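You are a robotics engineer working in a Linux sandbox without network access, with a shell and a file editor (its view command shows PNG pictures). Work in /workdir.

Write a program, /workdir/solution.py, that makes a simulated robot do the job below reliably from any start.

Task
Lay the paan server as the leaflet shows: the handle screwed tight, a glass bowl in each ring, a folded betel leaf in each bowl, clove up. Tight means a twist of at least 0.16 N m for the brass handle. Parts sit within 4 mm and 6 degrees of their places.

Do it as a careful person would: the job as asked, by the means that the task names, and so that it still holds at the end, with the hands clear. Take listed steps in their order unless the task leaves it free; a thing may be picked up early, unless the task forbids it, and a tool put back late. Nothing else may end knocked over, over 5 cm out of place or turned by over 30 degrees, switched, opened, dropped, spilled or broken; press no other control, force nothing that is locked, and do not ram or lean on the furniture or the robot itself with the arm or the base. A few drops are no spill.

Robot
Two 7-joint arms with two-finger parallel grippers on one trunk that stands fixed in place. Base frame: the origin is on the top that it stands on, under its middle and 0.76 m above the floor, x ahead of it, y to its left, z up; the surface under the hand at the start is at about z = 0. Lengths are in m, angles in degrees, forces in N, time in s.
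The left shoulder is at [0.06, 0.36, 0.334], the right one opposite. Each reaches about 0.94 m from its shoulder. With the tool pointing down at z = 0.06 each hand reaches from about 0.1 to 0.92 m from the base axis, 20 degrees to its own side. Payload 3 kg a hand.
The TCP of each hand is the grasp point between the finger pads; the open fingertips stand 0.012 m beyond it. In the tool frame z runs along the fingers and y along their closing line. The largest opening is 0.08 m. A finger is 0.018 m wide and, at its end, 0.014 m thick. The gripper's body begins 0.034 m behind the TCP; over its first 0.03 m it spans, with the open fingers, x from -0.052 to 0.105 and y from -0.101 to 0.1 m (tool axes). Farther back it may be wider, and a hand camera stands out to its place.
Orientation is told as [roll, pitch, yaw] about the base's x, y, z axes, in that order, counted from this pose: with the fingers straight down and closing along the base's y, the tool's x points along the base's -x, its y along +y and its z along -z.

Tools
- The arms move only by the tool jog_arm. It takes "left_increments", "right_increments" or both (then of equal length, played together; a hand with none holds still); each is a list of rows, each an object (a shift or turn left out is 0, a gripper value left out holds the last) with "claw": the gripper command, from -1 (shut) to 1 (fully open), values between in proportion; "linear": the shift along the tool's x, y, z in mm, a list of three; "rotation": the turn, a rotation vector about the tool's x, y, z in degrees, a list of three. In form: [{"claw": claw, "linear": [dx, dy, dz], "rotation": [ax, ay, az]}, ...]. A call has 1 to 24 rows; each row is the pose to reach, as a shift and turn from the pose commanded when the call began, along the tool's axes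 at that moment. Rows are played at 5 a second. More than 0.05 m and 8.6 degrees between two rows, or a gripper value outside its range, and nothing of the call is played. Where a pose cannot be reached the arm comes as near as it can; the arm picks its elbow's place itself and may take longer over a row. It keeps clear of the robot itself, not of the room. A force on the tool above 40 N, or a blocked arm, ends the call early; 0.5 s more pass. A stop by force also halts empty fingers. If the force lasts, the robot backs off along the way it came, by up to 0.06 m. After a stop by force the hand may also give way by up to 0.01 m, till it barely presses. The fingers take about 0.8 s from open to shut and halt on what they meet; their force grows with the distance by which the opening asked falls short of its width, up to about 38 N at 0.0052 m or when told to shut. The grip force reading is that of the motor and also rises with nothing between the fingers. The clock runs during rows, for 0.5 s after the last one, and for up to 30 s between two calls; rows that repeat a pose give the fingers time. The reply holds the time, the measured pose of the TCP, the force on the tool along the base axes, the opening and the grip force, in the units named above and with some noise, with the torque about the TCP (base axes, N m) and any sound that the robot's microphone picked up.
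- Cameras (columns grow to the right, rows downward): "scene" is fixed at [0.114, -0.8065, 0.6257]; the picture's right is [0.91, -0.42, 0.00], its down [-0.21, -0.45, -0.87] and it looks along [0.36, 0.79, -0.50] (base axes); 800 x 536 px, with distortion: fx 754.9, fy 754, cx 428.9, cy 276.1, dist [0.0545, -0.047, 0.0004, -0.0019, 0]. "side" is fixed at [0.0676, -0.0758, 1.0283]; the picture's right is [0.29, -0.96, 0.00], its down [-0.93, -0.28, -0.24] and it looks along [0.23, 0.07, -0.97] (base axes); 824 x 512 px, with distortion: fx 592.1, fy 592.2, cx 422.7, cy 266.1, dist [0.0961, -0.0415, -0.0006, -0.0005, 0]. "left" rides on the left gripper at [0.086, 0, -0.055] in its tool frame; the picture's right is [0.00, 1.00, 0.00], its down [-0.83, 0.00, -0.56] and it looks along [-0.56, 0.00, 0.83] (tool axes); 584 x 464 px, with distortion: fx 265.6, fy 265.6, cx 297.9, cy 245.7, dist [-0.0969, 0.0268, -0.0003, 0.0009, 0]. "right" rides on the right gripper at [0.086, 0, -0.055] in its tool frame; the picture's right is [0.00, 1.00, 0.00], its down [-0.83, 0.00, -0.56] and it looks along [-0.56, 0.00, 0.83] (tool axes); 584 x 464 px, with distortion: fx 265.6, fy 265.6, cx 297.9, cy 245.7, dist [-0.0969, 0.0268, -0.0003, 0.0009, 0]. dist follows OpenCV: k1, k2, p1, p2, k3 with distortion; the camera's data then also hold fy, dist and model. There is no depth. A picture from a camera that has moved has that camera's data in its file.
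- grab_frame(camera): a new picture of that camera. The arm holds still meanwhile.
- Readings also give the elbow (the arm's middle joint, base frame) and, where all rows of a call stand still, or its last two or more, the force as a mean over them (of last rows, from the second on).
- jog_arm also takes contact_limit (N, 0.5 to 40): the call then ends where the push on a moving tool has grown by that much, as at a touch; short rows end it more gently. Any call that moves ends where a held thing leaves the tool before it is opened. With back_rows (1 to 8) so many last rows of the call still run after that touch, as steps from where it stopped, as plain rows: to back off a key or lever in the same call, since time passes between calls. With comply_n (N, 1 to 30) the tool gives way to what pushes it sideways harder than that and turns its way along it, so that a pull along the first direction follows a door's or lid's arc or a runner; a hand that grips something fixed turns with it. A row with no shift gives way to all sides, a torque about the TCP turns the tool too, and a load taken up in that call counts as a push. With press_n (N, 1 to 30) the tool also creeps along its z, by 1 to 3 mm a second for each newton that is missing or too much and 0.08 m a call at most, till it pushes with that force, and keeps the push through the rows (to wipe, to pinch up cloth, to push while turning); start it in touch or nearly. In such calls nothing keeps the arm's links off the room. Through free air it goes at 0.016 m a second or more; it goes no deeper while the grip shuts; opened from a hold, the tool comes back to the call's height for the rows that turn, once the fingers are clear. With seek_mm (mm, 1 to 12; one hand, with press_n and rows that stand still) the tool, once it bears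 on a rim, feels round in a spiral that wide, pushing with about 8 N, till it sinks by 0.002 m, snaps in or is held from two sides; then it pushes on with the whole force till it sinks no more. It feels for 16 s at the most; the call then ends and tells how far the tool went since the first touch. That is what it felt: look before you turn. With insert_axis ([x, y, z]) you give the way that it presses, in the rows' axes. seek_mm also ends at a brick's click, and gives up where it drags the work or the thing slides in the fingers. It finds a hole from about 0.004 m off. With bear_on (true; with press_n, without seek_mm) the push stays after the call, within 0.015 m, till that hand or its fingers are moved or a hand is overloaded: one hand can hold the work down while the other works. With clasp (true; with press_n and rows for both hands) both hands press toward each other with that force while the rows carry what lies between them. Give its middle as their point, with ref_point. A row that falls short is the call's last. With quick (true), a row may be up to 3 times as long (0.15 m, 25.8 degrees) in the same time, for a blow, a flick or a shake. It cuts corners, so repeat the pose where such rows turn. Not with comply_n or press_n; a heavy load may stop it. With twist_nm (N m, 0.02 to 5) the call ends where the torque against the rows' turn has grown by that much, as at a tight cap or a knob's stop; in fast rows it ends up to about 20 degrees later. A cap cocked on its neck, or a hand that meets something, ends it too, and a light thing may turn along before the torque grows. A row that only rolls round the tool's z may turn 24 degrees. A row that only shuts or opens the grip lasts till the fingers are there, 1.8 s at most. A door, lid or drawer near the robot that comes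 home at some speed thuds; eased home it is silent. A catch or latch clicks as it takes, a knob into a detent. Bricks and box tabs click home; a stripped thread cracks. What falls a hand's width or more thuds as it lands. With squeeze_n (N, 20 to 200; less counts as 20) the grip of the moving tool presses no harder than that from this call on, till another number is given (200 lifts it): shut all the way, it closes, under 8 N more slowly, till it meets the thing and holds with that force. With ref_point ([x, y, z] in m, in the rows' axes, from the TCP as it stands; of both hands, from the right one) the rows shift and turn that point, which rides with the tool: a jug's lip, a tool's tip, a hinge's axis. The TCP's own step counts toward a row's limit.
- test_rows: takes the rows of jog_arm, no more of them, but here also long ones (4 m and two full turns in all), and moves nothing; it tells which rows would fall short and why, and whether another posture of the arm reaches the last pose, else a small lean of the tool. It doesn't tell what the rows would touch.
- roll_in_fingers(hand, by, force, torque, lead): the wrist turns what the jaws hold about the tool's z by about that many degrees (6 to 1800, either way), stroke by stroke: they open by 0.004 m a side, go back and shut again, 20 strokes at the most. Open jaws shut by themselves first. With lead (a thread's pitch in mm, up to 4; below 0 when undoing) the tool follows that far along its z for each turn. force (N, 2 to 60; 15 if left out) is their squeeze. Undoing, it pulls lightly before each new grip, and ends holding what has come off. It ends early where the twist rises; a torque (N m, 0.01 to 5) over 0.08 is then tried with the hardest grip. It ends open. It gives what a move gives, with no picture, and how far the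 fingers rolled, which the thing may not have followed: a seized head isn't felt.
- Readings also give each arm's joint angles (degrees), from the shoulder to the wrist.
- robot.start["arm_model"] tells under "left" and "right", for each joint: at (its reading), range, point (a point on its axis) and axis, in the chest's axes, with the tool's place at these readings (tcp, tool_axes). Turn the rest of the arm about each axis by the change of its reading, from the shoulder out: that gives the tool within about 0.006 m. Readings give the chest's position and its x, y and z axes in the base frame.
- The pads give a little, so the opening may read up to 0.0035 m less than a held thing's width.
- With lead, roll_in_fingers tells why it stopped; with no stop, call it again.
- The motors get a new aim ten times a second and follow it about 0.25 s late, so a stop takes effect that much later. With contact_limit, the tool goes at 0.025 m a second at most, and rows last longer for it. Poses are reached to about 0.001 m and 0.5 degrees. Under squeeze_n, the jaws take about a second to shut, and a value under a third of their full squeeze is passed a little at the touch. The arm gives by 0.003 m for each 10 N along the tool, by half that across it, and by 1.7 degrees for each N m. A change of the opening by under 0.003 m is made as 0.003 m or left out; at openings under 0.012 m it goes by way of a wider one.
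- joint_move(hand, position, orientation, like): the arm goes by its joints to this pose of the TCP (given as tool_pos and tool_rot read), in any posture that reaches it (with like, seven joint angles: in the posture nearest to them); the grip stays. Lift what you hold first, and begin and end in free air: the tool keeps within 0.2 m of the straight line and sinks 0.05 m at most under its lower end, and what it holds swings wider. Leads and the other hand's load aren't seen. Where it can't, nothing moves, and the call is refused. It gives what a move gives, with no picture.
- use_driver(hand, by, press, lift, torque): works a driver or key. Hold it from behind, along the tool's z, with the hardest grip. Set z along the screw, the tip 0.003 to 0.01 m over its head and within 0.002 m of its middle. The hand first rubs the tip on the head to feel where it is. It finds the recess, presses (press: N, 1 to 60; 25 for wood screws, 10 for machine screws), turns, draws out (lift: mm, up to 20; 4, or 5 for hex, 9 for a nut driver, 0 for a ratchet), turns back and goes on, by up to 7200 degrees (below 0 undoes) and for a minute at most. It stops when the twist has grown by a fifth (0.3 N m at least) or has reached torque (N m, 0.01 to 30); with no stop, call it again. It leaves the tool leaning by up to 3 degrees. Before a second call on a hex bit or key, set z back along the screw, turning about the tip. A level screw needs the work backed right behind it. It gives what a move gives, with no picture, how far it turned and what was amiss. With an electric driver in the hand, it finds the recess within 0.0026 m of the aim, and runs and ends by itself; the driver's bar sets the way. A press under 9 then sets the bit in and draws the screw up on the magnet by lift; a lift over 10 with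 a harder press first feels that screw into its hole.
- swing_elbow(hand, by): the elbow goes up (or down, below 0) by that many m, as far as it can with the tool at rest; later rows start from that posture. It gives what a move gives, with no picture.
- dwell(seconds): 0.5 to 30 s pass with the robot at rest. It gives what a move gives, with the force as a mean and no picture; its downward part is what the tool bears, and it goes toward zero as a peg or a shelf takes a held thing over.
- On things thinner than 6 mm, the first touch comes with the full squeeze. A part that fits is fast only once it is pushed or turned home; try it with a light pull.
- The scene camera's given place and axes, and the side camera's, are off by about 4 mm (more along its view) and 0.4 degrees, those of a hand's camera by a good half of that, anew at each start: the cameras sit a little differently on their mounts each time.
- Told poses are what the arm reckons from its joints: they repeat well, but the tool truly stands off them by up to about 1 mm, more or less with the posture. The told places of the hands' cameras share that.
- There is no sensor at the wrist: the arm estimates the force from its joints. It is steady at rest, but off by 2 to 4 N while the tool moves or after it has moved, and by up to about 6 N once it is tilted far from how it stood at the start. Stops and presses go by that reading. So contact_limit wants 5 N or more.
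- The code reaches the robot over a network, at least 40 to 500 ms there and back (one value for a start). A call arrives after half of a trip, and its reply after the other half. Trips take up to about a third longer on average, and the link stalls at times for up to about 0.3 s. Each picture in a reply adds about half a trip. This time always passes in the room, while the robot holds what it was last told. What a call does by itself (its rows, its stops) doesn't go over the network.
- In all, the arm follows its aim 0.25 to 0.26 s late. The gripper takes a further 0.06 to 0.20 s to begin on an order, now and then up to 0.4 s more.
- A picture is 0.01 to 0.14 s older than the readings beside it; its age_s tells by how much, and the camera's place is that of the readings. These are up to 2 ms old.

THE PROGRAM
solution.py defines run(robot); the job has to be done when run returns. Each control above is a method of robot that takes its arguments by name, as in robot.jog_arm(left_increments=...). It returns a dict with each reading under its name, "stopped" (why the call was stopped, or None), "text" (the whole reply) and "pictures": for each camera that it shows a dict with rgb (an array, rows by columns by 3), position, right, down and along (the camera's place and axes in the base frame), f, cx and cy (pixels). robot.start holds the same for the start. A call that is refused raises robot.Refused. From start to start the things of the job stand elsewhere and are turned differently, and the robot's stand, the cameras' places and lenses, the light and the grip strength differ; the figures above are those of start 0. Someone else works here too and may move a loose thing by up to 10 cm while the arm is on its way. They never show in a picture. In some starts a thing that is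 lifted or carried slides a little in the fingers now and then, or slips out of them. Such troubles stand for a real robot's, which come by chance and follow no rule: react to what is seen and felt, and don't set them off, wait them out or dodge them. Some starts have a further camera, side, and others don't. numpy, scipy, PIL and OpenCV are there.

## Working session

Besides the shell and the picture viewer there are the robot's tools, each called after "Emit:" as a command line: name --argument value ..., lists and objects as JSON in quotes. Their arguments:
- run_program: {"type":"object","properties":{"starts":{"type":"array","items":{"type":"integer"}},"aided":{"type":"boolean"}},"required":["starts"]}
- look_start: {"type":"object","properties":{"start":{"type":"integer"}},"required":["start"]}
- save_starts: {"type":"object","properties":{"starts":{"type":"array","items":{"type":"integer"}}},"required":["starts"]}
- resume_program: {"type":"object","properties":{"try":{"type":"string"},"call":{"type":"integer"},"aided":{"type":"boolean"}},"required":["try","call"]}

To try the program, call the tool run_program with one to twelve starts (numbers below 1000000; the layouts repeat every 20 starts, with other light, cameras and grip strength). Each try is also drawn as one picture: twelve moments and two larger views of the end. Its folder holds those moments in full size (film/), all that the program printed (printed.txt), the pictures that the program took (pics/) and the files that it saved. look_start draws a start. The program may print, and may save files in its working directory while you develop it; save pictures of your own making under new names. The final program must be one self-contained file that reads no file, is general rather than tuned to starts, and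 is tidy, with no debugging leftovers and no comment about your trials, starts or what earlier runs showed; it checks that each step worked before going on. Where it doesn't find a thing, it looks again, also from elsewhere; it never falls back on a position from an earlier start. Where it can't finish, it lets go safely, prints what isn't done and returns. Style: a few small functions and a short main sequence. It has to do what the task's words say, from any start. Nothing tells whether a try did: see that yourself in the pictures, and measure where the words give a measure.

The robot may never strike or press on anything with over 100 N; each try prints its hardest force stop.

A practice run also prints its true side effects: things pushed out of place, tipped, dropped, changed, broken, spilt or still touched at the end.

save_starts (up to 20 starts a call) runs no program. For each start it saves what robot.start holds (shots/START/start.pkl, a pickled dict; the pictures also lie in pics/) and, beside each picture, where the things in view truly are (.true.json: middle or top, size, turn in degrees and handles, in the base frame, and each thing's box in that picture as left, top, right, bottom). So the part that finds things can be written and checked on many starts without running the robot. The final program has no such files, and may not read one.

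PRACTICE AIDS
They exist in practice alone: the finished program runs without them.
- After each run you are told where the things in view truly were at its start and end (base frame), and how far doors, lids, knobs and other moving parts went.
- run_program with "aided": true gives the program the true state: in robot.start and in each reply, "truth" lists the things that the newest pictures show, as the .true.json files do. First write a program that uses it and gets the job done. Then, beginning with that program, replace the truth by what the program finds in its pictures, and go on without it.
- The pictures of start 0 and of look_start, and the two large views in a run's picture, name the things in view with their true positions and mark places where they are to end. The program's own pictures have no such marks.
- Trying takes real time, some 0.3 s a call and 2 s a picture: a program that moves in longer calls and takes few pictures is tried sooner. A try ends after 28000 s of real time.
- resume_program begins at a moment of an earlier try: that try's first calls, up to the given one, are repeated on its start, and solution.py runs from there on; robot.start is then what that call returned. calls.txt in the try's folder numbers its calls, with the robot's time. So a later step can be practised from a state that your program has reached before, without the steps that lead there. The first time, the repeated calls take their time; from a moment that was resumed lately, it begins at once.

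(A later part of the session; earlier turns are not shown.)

```bash
cd /workdir && cat src/e_job.py
```

```text
# ---------------------------------------------------------------- looking and carrying

class Worker:
    """Both arms at the table; one works while the other rests."""

    def __init__(self, robot):
        self.arms = [Arm(robot, "left"), Arm(robot, "right")]
        self.table, self.arm, self.load = Table(self.arms), None, None
        self.views, self.surveys, self.tight = [], 0, False
        self.tried, self.blocked = [], []  # where parts were gone for, and tool poses that failed

    def use(self, arm):
        """Make way for this arm; with None, both go to rest."""
        for other in sorted(self.arms, key=lambda one: -one.side * one.pose[1, 3]):
            if other is not arm:
                other.park()
        self.arm = arm

    def travel(self, goal, opening=None):
        """Go over or round everything known, and come down on guard."""
        corners = self.table.route(self.arm, self.arm.pose, goal, self.load, self.load and self.load.grip)
        if not corners:
            raise Setback("there is no clear way for the hand")
        self.arm.move(*corners, step=0.02 if self.load else 0.04, opening=opening)
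        if not close(corners[-1], goal, 0.001, 1):
            self.arm.move(goal, step=0.005, contact_limit=15)

    def look_at(self, point, sides, pitches=(10, 20, 0, 30, -10), distance=0.25):
        """Pictures of a point, with the hand turned by about so many degrees from the arm's line."""
        arm, posts, views = self.arm, self.table.posts(), []
        for side in sides:
            yaw = bearing(point - arm.shoulder) + side * arm.side
            options = [(aimed(point, distance + back, yaw + more, pitch), 0.1 * rank + abs(more) / 50 + 10 * back)
                       for rank, pitch in enumerate(pitches) for more in (0, 25, -25) for back in (0, 0.05)]
            costs = [extra + self.table.cost(arm, [pose], 0.08, posts) for pose, extra in options]
            for index in np.argsort(costs)[:8]:
                pose = options[index][0]
                way = costs[index] < np.inf and self.table.route(arm, arm.pose, pose)
                if way and arm.reaches(*way, pose):
                    self.travel(pose, 0.08)
                    views.append(arm.look())
                    break
        if not views:
            raise Setback(f"the {arm.hand} hand finds no place to look from")
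        return views

    def look_closely(self, pose):
        """Pictures of a low part from two sides, by the hand that gets there more easily."""
        point = pose[:3, 3] + [0, 0, 0.015]
        self.use(min(self.arms, key=lambda arm: arm.strain(tool(point, bearing(point - arm.shoulder)))
                     - 0.3 * (arm is self.arm)))
        return self.look_at(point, (40, -50), (20, 28, 10, 0), 0.22)

    def survey(self):
        """Look over the whole table, each time from other places."""
        self.views, shift = [], turn(137 * self.surveys) @ [0.03, 0, 0] * (self.surveys > 0)
        self.surveys += 1
        for arm in sorted(self.arms, key=lambda one: one is not self.arm):
            self.use(arm)
            for x, y in ((0.37, 0.22), (0.44, 0.08)):
                arm.move(arm.aloft(), tool([x, 0.03 + y * arm.side, 0.33] + shift, 0, 34), opening=0.08)
                self.views.append(arm.look())
            if not arm.calibrated:
                self.calibrate(self.views[-2:])
        self.table.read(self.views)

    def calibrate(self, views):
        """Fit the camera's true place on its hand to pictures of the server from several sides."""
        self.table.find_server(views)
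        views = views + self.look_at(carried(self.table.server, [0, 0, 0.025]), (70, 0, -70))
        found = fit(views, SERVER, self.table.server, (30, 30, 1, 0.2, 0.2, 30), calibrate=True)
        self.arm.calibrated = found.match > 0.55
        if not self.arm.calibrated:
            self.arm.mount = np.eye(4)
            raise Setback("the pictures of the server do not agree")

    def locate(self, part, views, slack, least=0.6):
        found = fit(views, part.kind.shape, part.pose, slack)
        if found.match < least:
            raise Setback(f"the {part.kind.name} is not where it was expected")
        part.pose = found.pose

    def check_server(self, views):
        found = fit(views, SERVER, self.table.server, UPRIGHT)
        if found.match < 0.15 or not close(found.pose, self.table.server, 0.0025, 2):
            raise Setback("the server has moved")

    def choose(self, part, places):
        """Settle on an arm, a grip and a place, the far ones first. Gives the grip and the part's end pose."""
        for place in sorted(places, key=lambda one: -abs(one[1, 3] - part.pose[1, 3])):
            plans = [plan._replace(cost=plan.cost + 0.4 * (arm is not self.arm))
                     for arm in self.arms for plan in self.table.plans(arm, part, place, self.blocked)]
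            for _, arm, pick, put, _ in self.table.easiest(plans, part):
                self.use(arm)
                above = [at_least(pose, OVER_ALL) for pose in (arm.pose, pick, put)]
                if arm.reaches(above[0], above[1], pick, raised(pick, 0.08), put, above[2]):
                    grip = inverse(part.pose) @ pick
                    return grip, put @ inverse(grip)
        self.blocked.clear()
        raise Setback(f"neither hand can get the {part.kind.name} to its place")

    def grasp(self, part, grip, views, slack):
        """Look again from just above the part, go down round it and close the fingers."""
        arm, kind = self.arm, part.kind
        self.travel(raised(part.pose @ grip, HOVER), kind.openings[0])
        view = arm.look()
        self.blocked.append(part.pose @ grip)
        if not close(fit([view], kind.shape, part.pose, slack).pose, part.pose, 0.008, 15):
            raise Setback(f"the {kind.name} has moved")
        self.locate(part, views + [view], slack, 0.4)
        self.locate(part, [view], np.minimum(slack, 0.5), 0.45)
        arm.move(raised(part.pose @ grip, 0.03), step=0.01)
        if arm.feel(part.pose @ grip) and not close(arm.pose, part.pose @ grip, 0.004, 3):
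            raise Setback(f"the fingers met something beside the {kind.name}")
        self.blocked.pop()
        arm.take(kind.openings[1])

    def pick_up(self, part, grip, views, slack):
        self.grasp(part, grip, views, slack)
        self.load, part.grip, part.first_grip = part, grip, grip
        self.arm.move(raised(self.arm.pose, LIFT), step=0.006)
        self.check_load()

    def check_load(self):
        """See how the part now sits in the fingers. Gives the picture."""
        part, view = self.load, self.arm.look()
        found = find_held(view.without(self.table.server) if part.kind is HANDLES else view,
                          part.kind.shape, part.first_grip, part.kind.play)
        if not self.arm.holds() and (found.match < 0.4 or self.arm.opening < SHUT):
            self.load = None
            raise Setback(f"the {part.kind.name} is not in the fingers")
        if found.match > 0.65:
            part.grip = inverse(found.pose) @ view.tool
        return view

    def bring(self, place):
        """Carry the load to over a place, making up for any slip in the fingers. Gives the last picture."""
        above = raised(place, self.load.kind.lift)
        for _ in range(3):
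            self.travel(above @ self.load.grip)
            view = self.check_load()
            if close(view.tool, above @ self.load.grip, 0.004, 5):
                break
        self.travel(above @ self.load.grip)
        return view

    def let_go(self):
        part, self.load = self.load, None
        part.pose = self.arm.pose @ inverse(part.grip)
        self.arm.grip(part.kind.openings[2])

    def back_off(self):
        """Put anything still held back where it came from, else down where it is, and raise the hand."""
        if self.load:
            try:
                self.arm.rise(self.arm.pose[2, 3] + 0.015)
                self.check_load()
                self.bring(self.load.pose)
            except Setback as setback:
                print(setback)
        if self.load:
            self.arm.feel(raised(self.arm.pose, (self.load.pose @ self.load.grip - self.arm.pose)[2, 3]))
            self.let_go()
        if self.arm:
            self.arm.rise(OVER_ALL)


# ---------------------------------------------------------------- the steps

def set_handle_on_stud(worker, handle):
    table = worker.table
    grip, place = worker.choose(handle, [raised(table.server, THREAD_TOP)])
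    arm = worker.arm
    worker.pick_up(handle, grip, worker.views, (5, 5, 3, 2, 2, 0))
    worker.check_server([worker.bring(place)])
    arm.feel(raised(place @ handle.grip, -0.004))
    if (arm.pose @ inverse(handle.grip))[2, 3] > THREAD_TOP + 0.004:
        arm.call("jog_arm", seek_mm=5, press_n=8, insert_axis=(-arm.pose[2, :3]).tolist(), **arm.rows([arm.pose] * 3))
    if (arm.pose @ inverse(handle.grip))[2, 3] > THREAD_TOP + 0.004:
        raise Setback("the handle does not go onto its stud")
    if tilt(handle.pose) < 20:
        table.fixtures.append((*handle.pose[:3, 3], 0.004, 0.011))  # the peg that it stood on
    worker.let_go()


def twist(arm, by, torque):
    """Turn the handle; True once it resists with that torque."""
    reply = arm.call("roll_in_fingers", hand=arm.hand, by=by, force=20, torque=torque, lead=THREAD_PITCH_MM)
    return "torque" in str(reply["stopped"])


def screw_on_handle(worker):
    table = worker.table
    if not table.all(HANDLES):
        raise Setback("the handle is not in sight")
    handle = table.all(HANDLES)[0]
    if apart(handle.pose, table.server) > 0.006 or tilt(handle.pose) > 20:
        worker.tight = False
        set_handle_on_stud(worker, handle)
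    if worker.tight:
        return
    arm = worker.arm
    yaw = bearing(table.server[:3, 3] - arm.shoulder) - 45 * arm.side
    square = tool(carried(table.server, [0, 0, min(handle.pose[2, 3], THREAD_TOP) + KNOB_MIDDLE]), yaw)
    worker.travel(raised(square, HOVER), 0.05)
    worker.locate(handle, [arm.look().without(table.server)], (1, 1, 3, 1, 1, 0), 0.45)
    arm.feel(square)
    if not any(twist(arm, 1800, 0.18) for _ in range(4)):
        raise Setback("the handle does not come tight")
    twist(arm, 30, 0.3)
    arm.move(raised(square, HOVER), opening=0.05)
    handle.pose, view = raised(table.server, HANDLE_SEAT), arm.look()
    worker.locate(handle, [view.without(table.server)], (0.5, 0.5, 4, 0, 0, 0), 0.45)
    if handle.pose[2, 3] > HANDLE_SEAT + 0.003:
        raise Setback("the handle is not screwed down")
    worker.tight = True
    worker.check_server([view])


def seat_bowl(worker, bowl, seats):
    grip, place = worker.choose(bowl, seats)
    arm = worker.arm
    worker.pick_up(bowl, grip, worker.views, (5, 5, 5, 0.7, 0.7, 0))
    worker.check_server([worker.bring(place)])
    arm.feel(raised(place @ bowl.grip, -0.008))
    if (arm.pose @ inverse(bowl.grip))[2, 3] > PLATE_TOP + 0.008:
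        raise Setback("the bowl does not go down into its ring")
    worker.let_go()
    arm.move(raised(arm.pose, HOVER), step=0.01)
    bowl.pose = place
    worker.locate(bowl, [arm.look()], (3, 3, 0.5, 0, 0, 0), 0.3)


def leaf_place(table, seat):
    """Where a leaf belongs: as near the middle of its bowl as of its ring."""
    shift = (table.at(BOWLS, seat).pose - seat)[:3, 3] * [0.5, 0.5, 0]
    return frame(shift) @ seat @ LEAF_PLACE


def lowest_release(hand, bowl):
    """The lowest tool pose over this one at which the opened fingers still clear the glass."""
    inward = (bowl.pose - hand @ frame([0, 0, 0.012]))[:3, 3] * [1, 1, 0]
    hand = frame(inward * 0.001 / max(np.linalg.norm(inward), 0.001)) @ hand
    fingers = carried(hand, finger_points(LEAVES.openings[2]))
    radii = np.linalg.norm(fingers[:, :2] - bowl.pose[:2, 3], axis=1) + 0.0005
    return raised(hand, np.max(np.interp(radii, *BOWL_INSIDE.T[::-1]) + PLATE_TOP - fingers[:, 2]))


def lay_leaf(worker, leaf, seats):
    table, views = worker.table, worker.look_closely(leaf.pose)
    worker.locate(leaf, views, LYING, 0.65)
    if not shows_clove(views, leaf.pose):
        raise Setback("a leaf does not show its clove")
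    grip, place = worker.choose(leaf, [raised(leaf_place(table, seat), 0.025) for seat in seats])
    arm = worker.arm
    worker.pick_up(leaf, grip, views, (5, 5, 4, 8, 8, 8))
    worker.check_server([worker.bring(place)])
    arm.feel(lowest_release(place @ leaf.grip, table.at(BOWLS, place)), 8)
    worker.let_go()
    arm.move(raised(arm.pose, 0.04), step=0.01)


def straighten_leaf(worker, leaf, place, views):
    """Take a leaf that lies in its bowl by the clove, and set it down in its place."""
    clove = Part(CLOVES, leaf.pose)
    worker.table.parts.remove(leaf)
    grip, place = worker.choose(clove, [place])
    arm = worker.arm
    worker.grasp(clove, grip, views, (3, 3, 0.3, 2, 2, 5))
    try:
        arm.move(raised(arm.pose, 0.003), raised(place @ grip, 0.003), raised(place @ grip, 0.0005), step=0.002)
    finally:
        arm.grip(CLOVES.openings[2])
    arm.move(raised(arm.pose, 0.04), step=0.01)
    leaf.pose = place
    worker.table.parts.append(leaf)


def fill(worker, kind, put):
    """Put a part of that kind into each ring that has none."""
    table = worker.table
    for _ in range(3):
        seats = ring_seats(table.server)
        placed = [table.at(kind, seat, 0.02) for seat in seats]
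        loose = [part for part in table.all(kind) if part not in placed]
        if all(placed):
            return
        if not loose:
            raise Setback(f"a {kind.name} is not in sight")
        part = min(loose, key=lambda one: one.pose[0, 3] + sum(apart(one.pose, pose) < 0.02 for pose in worker.tried) // 2)
        worker.tried.append(part.pose)
        put(worker, part, [seat for seat, filled in zip(seats, placed) if not filled])


def seat_bowls(worker):
    """Fill the rings, then measure each bowl and seat it anew if it is off."""
    table = worker.table
    fill(worker, BOWLS, seat_bowl)
    for _ in range(4):
        worker.views = worker.look_at(carried(table.server, [0, 0, 0.05]), (60, -60), (20, 28, 10), 0.25)
        worker.check_server(worker.views)
        for bowl in table.all(BOWLS):
            worker.locate(bowl, worker.views, (5, 5, 1, 0, 0, 0), 0.4)
        off = [seat for seat in ring_seats(table.server) if not table.at(BOWLS, seat, 0.003)]
        if not off:
            return
        seat_bowl(worker, min(table.all(BOWLS), key=lambda bowl: apart(bowl.pose, off[0])), off[:1])
    raise Setback("a bowl does not sit in its ring")


def check_leaf(worker, seat):
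    """Measure the leaf in a bowl, and straighten it if it is off."""
    leaf, place = worker.table.at(LEAVES, seat), leaf_place(worker.table, seat)
    for _ in range(4):
        views = worker.look_closely(place)
        worker.check_server(views)
        found = best_of(fit(views, LEAF, place @ frame(axes=turn(yaw)), (30, 30, 0.5, 8, 8, 40), 0.012)
                        for yaw in (0, 40, -40))
        if found.match < 0.6 or not shows_clove(views, found.pose):
            raise Setback("a bowl shows no leaf with its clove up")
        leaf.pose = found.pose
        if any(close(leaf.pose, place @ frame(axes=turn(yaw)), 0.0025, 4) for yaw in LEAVES.turns):
            return
        straighten_leaf(worker, leaf, place, views)
    raise Setback("a leaf does not stay in its place")


def lay_leaves(worker):
    fill(worker, LEAVES, lay_leaf)
    for seat in ring_seats(worker.table.server):
        check_leaf(worker, seat)


STEPS = {"the handle screwed tight": screw_on_handle,
         "a bowl in each ring": seat_bowls,
         "a leaf in each bowl": lay_leaves}


def run(robot):
    worker, left = Worker(robot), list(STEPS)
    for _ in range(10):
        try:
            worker.survey()
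            left = list(STEPS)
            for name, step in STEPS.items():
                step(worker)
                left.remove(name)
            break
        except (Setback, robot.Refused) as setback:
            print("Setback:", setback)
            worker.back_off()
    try:
        worker.use(None)
    except (Setback, robot.Refused) as setback:
        print("Setback:", setback)
    print("Not done: " + ", ".join(left) if left else "The server is laid.")
```

```bash
cd /workdir && cat src/b_view.py src/b_see.py
```

```text
# ---------------------------------------------------------------- pictures

class View:
    """A picture from a hand's camera, with maps of its brass, its green and what the hand hides."""

    def __init__(self, picture, arm):
        self.arm, self.tool = arm, arm.pose
        axes = Rotation.from_matrix(np.c_[picture["right"], picture["down"], picture["along"]])
        self.told = frame(picture["position"], axes.as_matrix())
        self.focal = np.array([picture["f"], picture.get("fy", picture["f"])])
        self.middle = np.array([picture["cx"], picture["cy"]])
        self.distortion = np.array(picture.get("dist", np.zeros(5)), float)
        rgb = cv2.GaussianBlur(picture["rgb"].astype(np.float32), (0, 0), 0.6)
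        red, green, blue = cv2.split(rgb / self.cast(rgb))
        bright = np.maximum(red, green) + 12
        warm, yellow = (red - green) / bright, (green - blue) / bright
        hue, strength = np.degrees(np.arctan2(warm, yellow)), np.hypot(warm, yellow)
        self.shade = np.log(green + 20)
        self.green = np.clip((-warm - 0.25 * np.abs(yellow)) / 0.17, 0, 1)
        self.brass = np.clip((strength - 0.08) / 0.26, 0, 1) * np.exp(-((hue - 23) / 17) ** 4)
        self.free = np.ones(rgb.shape[:2], np.float32)
        for side in (-1, 1):
            for piece in finger(arm.opening):
                self.paint(self.free, carried(self.tool, piece * [1, side, 1]), 0)
        self.free[int(self.project(carried(self.tool, [0.02, 0, -0.034]))[1]):] = 0
        self.free = cv2.erode(self.free, np.ones((11, 11)), borderValue=0)

    @staticmethod
    def cast(rgb):
        """The tint that the picture gives to grey things."""
        colours = rgb[::4, ::4].reshape(-1, 3) + 1
        colours = colours / colours.mean(1, keepdims=True)
        tint = np.median(rgb[-12:].reshape(-1, 3) + 1, 0)
        tint /= tint.mean()
        for _ in range(4):
            weights = np.exp(-((colours - tint) ** 2).sum(1) / 0.005) + 1e-9
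            tint = np.average(colours, 0, weights)
        return tint.astype(np.float32)

    @property
    def pose(self):
        return self.told @ self.arm.mount

    def project(self, points):
        pose = self.pose
        local = (np.asarray(points) - pose[:3, 3]) @ pose[:3, :3]
        x, y = np.moveaxis(np.clip(local[..., :2] / np.maximum(local[..., 2:], 1e-3), -3, 3), -1, 0)
        k1, k2, p1, p2, k3 = self.distortion
        r = x * x + y * y
        gain = 1 + r * (k1 + r * (k2 + r * k3)) + 2 * (p1 * y + p2 * x)
        gain = np.where(r < 2.5, gain, 1)
        return np.stack([x * gain + p2 * r, y * gain + p1 * r], -1) * self.focal + self.middle

    def on_level(self, pixels, height):
        """Where the rays through these pixels meet a level."""
        plain = (np.reshape(pixels, (-1, 1, 2)) - self.middle) / self.focal
        plain = cv2.undistortPoints(plain, np.eye(3), self.distortion)[:, 0]
        pose = self.pose
        rays = np.c_[plain, np.ones(len(plain))] @ pose[:3, :3].T
        return pose[:3, 3] + rays * (height - pose[2, 3]) / np.minimum(rays[:, 2:], -1e-3)

    def sample(self, image, pixels):
        pixels = np.asarray(pixels, np.float32)
        rows = pixels.reshape(-1, pixels.shape[-2], 2)
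        return cv2.remap(image, rows, None, cv2.INTER_LINEAR).reshape(pixels.shape[:-1])

    def shows(self, points):
        return self.sample(self.free, self.project(points)) > 0.99

    def scale(self, point):
        """Pixels for each metre at that place."""
        return self.focal[0] / max((point - self.pose[:3, 3]) @ self.pose[:3, 2], 0.02)

    def paint(self, image, points, value):
        cv2.fillConvexPoly(image, cv2.convexHull(np.rint(self.project(points)).astype(np.int32)), value)

    def without(self, server):
        """The same view with the server's own brass left out, so that the handle stands clear of it."""
        other = copy.copy(self)
        other.free = self.free.copy()
        other.paint(other.free, carried(server, circle(0.016, RING_FOOT)), 0)
        for ring in SERVER.pieces:
            for foot, top in zip(*np.split(self.project(carried(server, ring)).astype(int), 2)):
                cv2.line(other.free, foot.tolist(), top.tolist(), 0, 10)
        return other


# ---------------------------------------------------------------- fitting shapes to pictures

UPRIGHT = (30, 30, 0, 0, 0, 30)  # how far a pose may be off: in mm along, in degrees about x, y, z
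LYING = (30, 30, 8, 15, 15, 40)
Fit = namedtuple("Fit", "pose match")


def square_to(loop):
    """Unit vectors across a closed line of pixels."""
    across = (np.roll(loop, -1, 0) - np.roll(loop, 1, 0))[:, ::-1] * [1, -1]
    return across / (np.linalg.norm(across, axis=1, keepdims=True) + 1e-9)


def outline(view, shape, pose, count=60):
    """The shape's points on its visible silhouette, their pixels and the ways out from there."""
    covered, parts = np.zeros_like(view.free), []
    for piece in shape.pieces:
        pixels = view.project(carried(pose, piece))
        order = cv2.convexHull(pixels.astype(np.float32), returnPoints=False)[:, 0]
        loop = np.c_[piece, pixels][np.r_[order, order[0]]]
        walked = np.r_[0, np.cumsum(np.linalg.norm(np.diff(loop[:, 3:], axis=0), axis=1))]
        stops = np.linspace(0, walked[-1], count, endpoint=False)
        even = np.array([np.interp(stops, walked, column) for column in loop.T]).T
        parts.append(np.c_[even, square_to(even[:, 3:])])
        view.paint(covered, carried(pose, piece), 1)
    points, pixels, out = np.split(np.vstack(parts), [3, 5], 1)
    keep = (view.sample(covered, pixels + 2.5 * out) < 0.5) & (view.sample(view.free, pixels) > 0.99)
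    return points[keep], pixels[keep], out[keep]


def edges(view, shape, pose, reach):
    """Pair the silhouette with the places near it where the shape's colour ends."""
    points, pixels, out = outline(view, shape, pose)
    if not len(points):
        return points, pixels, out, np.zeros(0, bool)
    span = 3 + reach * view.scale(carried(pose, points.mean(0)))
    steps = np.arange(-span - 2, span + 2, 0.5)
    lines = pixels[:, None] + steps[:, None] * out[:, None]
    colour, shade = view.sample(getattr(view, shape.colour), lines), view.sample(view.shade, lines)
    fall = np.maximum(colour[:, :-8] - colour[:, 8:], 0)
    sharp = np.abs(shade[:, 3:-5] - shade[:, 5:-3]) + np.maximum(colour[:, 3:-5] - colour[:, 5:-3], 0)
    steps = steps[4:-4]
    weights = (fall * sharp * np.exp(-0.5 * (steps / span) ** 2)) ** 2 + 1e-12
    weights *= np.abs(steps - steps[weights.argmax(1), None]) <= 1.5
    shift = weights @ steps / weights.sum(1)
    return points, pixels + shift[:, None] * out, out, (weights * fall).sum(1) > 0.25 * weights.sum(1)


def rim_edges(view, shape, pose, reach):
    """Pair a glass rim with the thin dark line near it."""
    points = shape.pieces[0]
    pixels = view.project(carried(pose, points))
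    out, scale = square_to(pixels), np.array([view.scale(point) for point in carried(pose, points)])
    steps = np.arange(-reach - 0.005, reach + 0.005, 0.0004)
    lines = pixels[:, None] + steps[:, None] * (scale[:, None] * out)[:, None]
    by_hand = carried(inverse(view.tool) @ pose, points)
    free = (view.sample(view.free, pixels) > 0.99) | np.all(np.abs(by_hand - [0.03, 0, 0]) < [0.018, 0.04, 0.03], 1)
    shade = view.sample(view.shade, lines)
    free &= view.sample(view.brass, lines).min(1) < 0.6
    dark = np.tanh(8 * (shade[:, :-12] - shade[:, 6:-6])) + np.tanh(8 * (shade[:, 12:] - shade[:, 6:-6]))
    dark = ndimage.gaussian_filter(dark * free[:, None], (2.5, 1), mode=("wrap", "nearest"))
    best = np.argmax(dark * np.exp(-0.3 * (steps[6:-6] / steps[-7]) ** 2), 1)
    rows = np.arange(len(points))
    return [column[free] for column in (points, lines[rows, best + 6], out, dark[rows, best] > 0.5)]


def fit(views, shape, guess, slack, reach=0.006, calibrate=False):
    """Move a shape till its silhouette suits the pictures; on request, also the camera's mount."""
    arm, pair = views[0].arm, rim_edges if shape.colour == BOWL.colour else edges
    slack = np.r_[slack, 0.5, np.array([2.5, 2.5, 3.5, 0.3, 0.3, 0.3]) * calibrate]
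    values, loose = np.zeros(13), slack > 0

    def misses(unknown):
        values[loose] = unknown
        if calibrate:
            arm.mount = nudge(values[7:])
        pose = guess @ nudge(values[:6])
        return np.concatenate([np.where(found, ((view.project(carried(pose, points)) - pixels) * out)
                                        .sum(1) - values[6], 9)
                               for view, (points, pixels, out, found) in zip(views, pairs)])

    def cost(unknown):
        miss = misses(unknown)
        return np.r_[miss / (1 + (miss / softness) ** 2) ** 0.35, 2 * unknown / slack[loose]]

    for part, softness in ((1, 6), (0.7, 3), (0.4, 1.5), (0.15, 1), (0.05, 0.7)):
        pairs = [pair(view, shape, guess @ nudge(values[:6]), reach * part) for view in views]
        left = misses(least_squares(cost, values[loose], max_nfev=8).x)
    return Fit(guess @ nudge(values[:6]), (np.abs(left) < 1.5).sum() / max(len(left), 20))


# ---------------------------------------------------------------- finding things

class Chart:
    """A level square of the table, onto which pictures are laid."""

    def __init__(self, middle, half, cell):
        steps = np.arange(-int(half / cell), int(half / cell) + 1) * cell
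        self.middle, self.cell = np.asarray(middle)[:2], cell
        self.places = np.dstack(np.meshgrid(steps, steps, indexing="ij")) + self.middle

    def of(self, view, image, height):
        points = np.dstack([self.places, np.full(self.places.shape[:2], height)])
        return view.sample(image, view.project(points))

    def blend(self, views, images, height):
        total = sum(self.of(view, image * view.free, height) for view, image in zip(views, images))
        return total / np.maximum(sum(self.of(view, view.free, height) for view in views), 1)

    def peaks(self, score, within, floor, spacing, most):
        """The best places and their scores, each well away from the others."""
        score, found = score * (np.linalg.norm(self.places - self.middle, axis=2) < within), []
        while len(found) < most and score.max() > floor:
            place = self.places[np.unravel_index(score.argmax(), score.shape)]
            found.append((place, score.max()))
            score[np.linalg.norm(self.places - place, axis=2) < spacing] = floor
        return found


def find_brass(views, shape, core, beside, stances, slack, near, within):
    """Fit a shape wherever its core points fall on brass and the points beside it do not."""
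    chart, layers, guesses = Chart(near, within + 0.11, 0.003), {}, []
    weights = np.r_[np.full(len(core), 1 / len(core)), np.full(len(beside), -1 / len(beside))]
    for stance in stances:
        probes, score = carried(stance, np.r_[core, beside]), 0
        for height in set(probes[:, 2].round(2)):
            if height not in layers:
                layers[height] = chart.blend(views, [view.brass for view in views], height)
            on_level = weights * (probes[:, 2].round(2) == height)
            stencil = np.histogram2d(*probes[:, :2].T, np.arange(-45.5, 46) * chart.cell, weights=on_level)[0]
            score = score + cv2.filter2D(layers[height], -1, stencil, borderType=cv2.BORDER_CONSTANT)
        guesses += [(value, frame([*place, 0]) @ stance)
                    for place, value in chart.peaks(score, within, 0.15, 0.03, 3)]
    guesses.sort(key=lambda guess: -guess[0])
    return best_of(fit(views, shape, guess, slack) for _, guess in guesses[:3])


def best_of(fits):
    return max(fits, key=lambda found: found.match, default=Fit(None, 0))


def find_server(views, near, within):
    """The server, known by its three brass rings."""
    core, inside, outside = (np.vstack([carried(seat, circle(radius, 0.012, 60))
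                                        for seat in ring_seats(np.eye(4))]) for radius in (0.041, 0.025, 0.055))
    stances = [frame(axes=turn(yaw)) for yaw in range(-60, 60, 5)]
    return find_brass(views, SERVER, core, np.r_[inside, outside], stances, UPRIGHT, near, within)


def find_handle(views, near, within):
    """The handle, standing or else lying."""
    core = np.outer([0.005, 0.012, 0.04, 0.06, 0.08, 0.104, 0.11, 0.118], [0, 0, 1])
    beside = np.r_[core + [0, 0.027, 0], core - [0, 0.027, 0]]
    standing = [frame([0, 0, BOARD_TOP]), frame([0, 0, HANDLE_SEAT])]
    found = find_brass(views, HANDLE, core, beside, standing, (30, 30, 4, 1, 1, 0), near, within)
    if found.match > 0.6:
        return found
    lying = [frame([0, 0, 0.02], turn(yaw, 90)) @ frame([0, 0, -0.06]) for yaw in range(0, 360, 8)]
    return best_of([found, find_brass(views, HANDLE, core, beside, lying, (10, 30, 30, 20, 10, 0), near, within)])


def grain(shade):
    """The way that edges and dark lines run at each cell, as a complex number of twice that angle."""
    smooth = cv2.GaussianBlur(shade, (0, 0), 0.8)
    down, across = np.gradient(smooth - cv2.GaussianBlur(shade, (0, 0), 3))
    xx, yy, xy = (cv2.Sobel(smooth, -1, *order) / 4 for order in ((0, 2), (2, 0), (1, 1)))
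    edge, line = (down + 1j * across) ** 2, xx - yy + 2j * xy
    dark = np.clip((xx + yy) / (np.abs(line) + 1e-6), 0, 1)
    return edge / (np.abs(edge) + 0.012 ** 2) + dark * line / (np.abs(line) + 0.015)


def find_rims(views, radius, foot, tall, near, least):
    """Upright vessels of that size on that level, known by a rim that shows all the way round."""
    chart, height = Chart(near, 0.5, 0.0012), foot + tall
    offsets = Chart((0, 0), radius + 0.003, chart.cell).places @ [1, 1j]
    band = np.clip(2 - np.abs(np.abs(offsets) - radius) / 0.001, 0, 1)
    band = band / band.sum() * np.exp(-2j * np.angle(offsets))
    seen = [chart.of(view, view.free, height) for view in views]
    ways = sum(free * grain(chart.of(view, view.shade, height)) for view, free in zip(views, seen))
    ways /= np.maximum(sum(seen), len(views) ** 0.5)
    sectors = [signal.fftconvolve(ways, 4 * band * np.maximum(np.cos(np.angle(offsets) - way), 0) ** 2, "same")
               for way in np.arange(8) * np.pi / 4]
    peaks = chart.peaks(np.sort(np.real(sectors), 0)[:5].mean(0), 0.44, least, 1.8 * radius, 7)
    return [Fit(frame([*place, foot]), score) for place, score in peaks]


def find_leaves(views, near, within):
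    """Fit a folded leaf to each green patch of about its size."""
    chart = Chart(near, within + 0.04, 0.002)
    radii = np.linalg.norm(Chart((0, 0), 0.04, chart.cell).places, axis=2)
    core, beside = radii < 0.017, (radii > 0.03) & (radii < 0.04)
    green = chart.blend(views, [view.green for view in views], 0.025)
    score = cv2.filter2D(green, -1, core / core.sum() - beside / beside.sum())
    return [best_of(fit(views, LEAF, frame([*place, BOARD_TOP], turn(yaw)), LYING, 0.01) for yaw in (0, 40, 80))
            for place, _ in chart.peaks(score, within, 0.55, 0.03, 7)]


def shows_clove(views, leaf):
    """Whether a dull spot stands out of the green where a leaf that is the right way up has its clove."""
    for view in views:
        spots = view.project(carried(leaf, lathe((0.001, CLOVE_HEAD), (0.002, CLOVE_HEAD), count=12)))
        around = view.project(carried(leaf, circle(0.008, LEAF_TOP)))
        dull = view.sample(view.shade, spots) < np.median(view.sample(view.shade, around)) + 0.25
        if np.mean(dull & (view.sample(view.green, spots) < 0.4)) > 0.2:
            return True
    return False


def find_stand(views, server):
    """How far ahead the leaflet's stand begins: its plain lower margin ends the cloth's pattern."""
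    chart = Chart(server[:2, 3] + [0.26, -0.06], 0.13, 0.002)
    busy = [np.abs(np.gradient(chart.of(view, view.shade, 0.005), axis=1)) for view in views]
    seen = [chart.of(view, view.free, 0.005) for view in views]
    busy = np.sum(np.minimum(busy, 0.06) * seen, (0, 2)) / (np.sum(seen, (0, 2)) + 1)
    drop = [busy[row - 10:row].mean() / (busy[row:row + 6].mean() + 0.005) for row in range(10, len(busy) - 25)]
    return chart.places[10 + np.argmax(drop), 0, 0]


def find_held(view, shape, grip, slack):
    """A part between the fingers, where it may have slid or swung since the tool had that pose on it."""
    held = shape._replace(pieces=[carried(inverse(grip), piece) for piece in shape.pieces])
    found = fit([view], held, view.tool, slack, 0.004)
    for slide, swing in [(5, 0), (10, 0), (2, 8), (2, -8), (6, 18), (6, -18)]:
        if found.match < 0.8:
            slipped = fit([view], held, view.tool @ nudge([0, 0, slide, 0, swing, 0]), slack, 0.004)
            found = slipped if slipped.match > found.match + 0.05 else found
    return found._replace(pose=found.pose @ inverse(grip))
```

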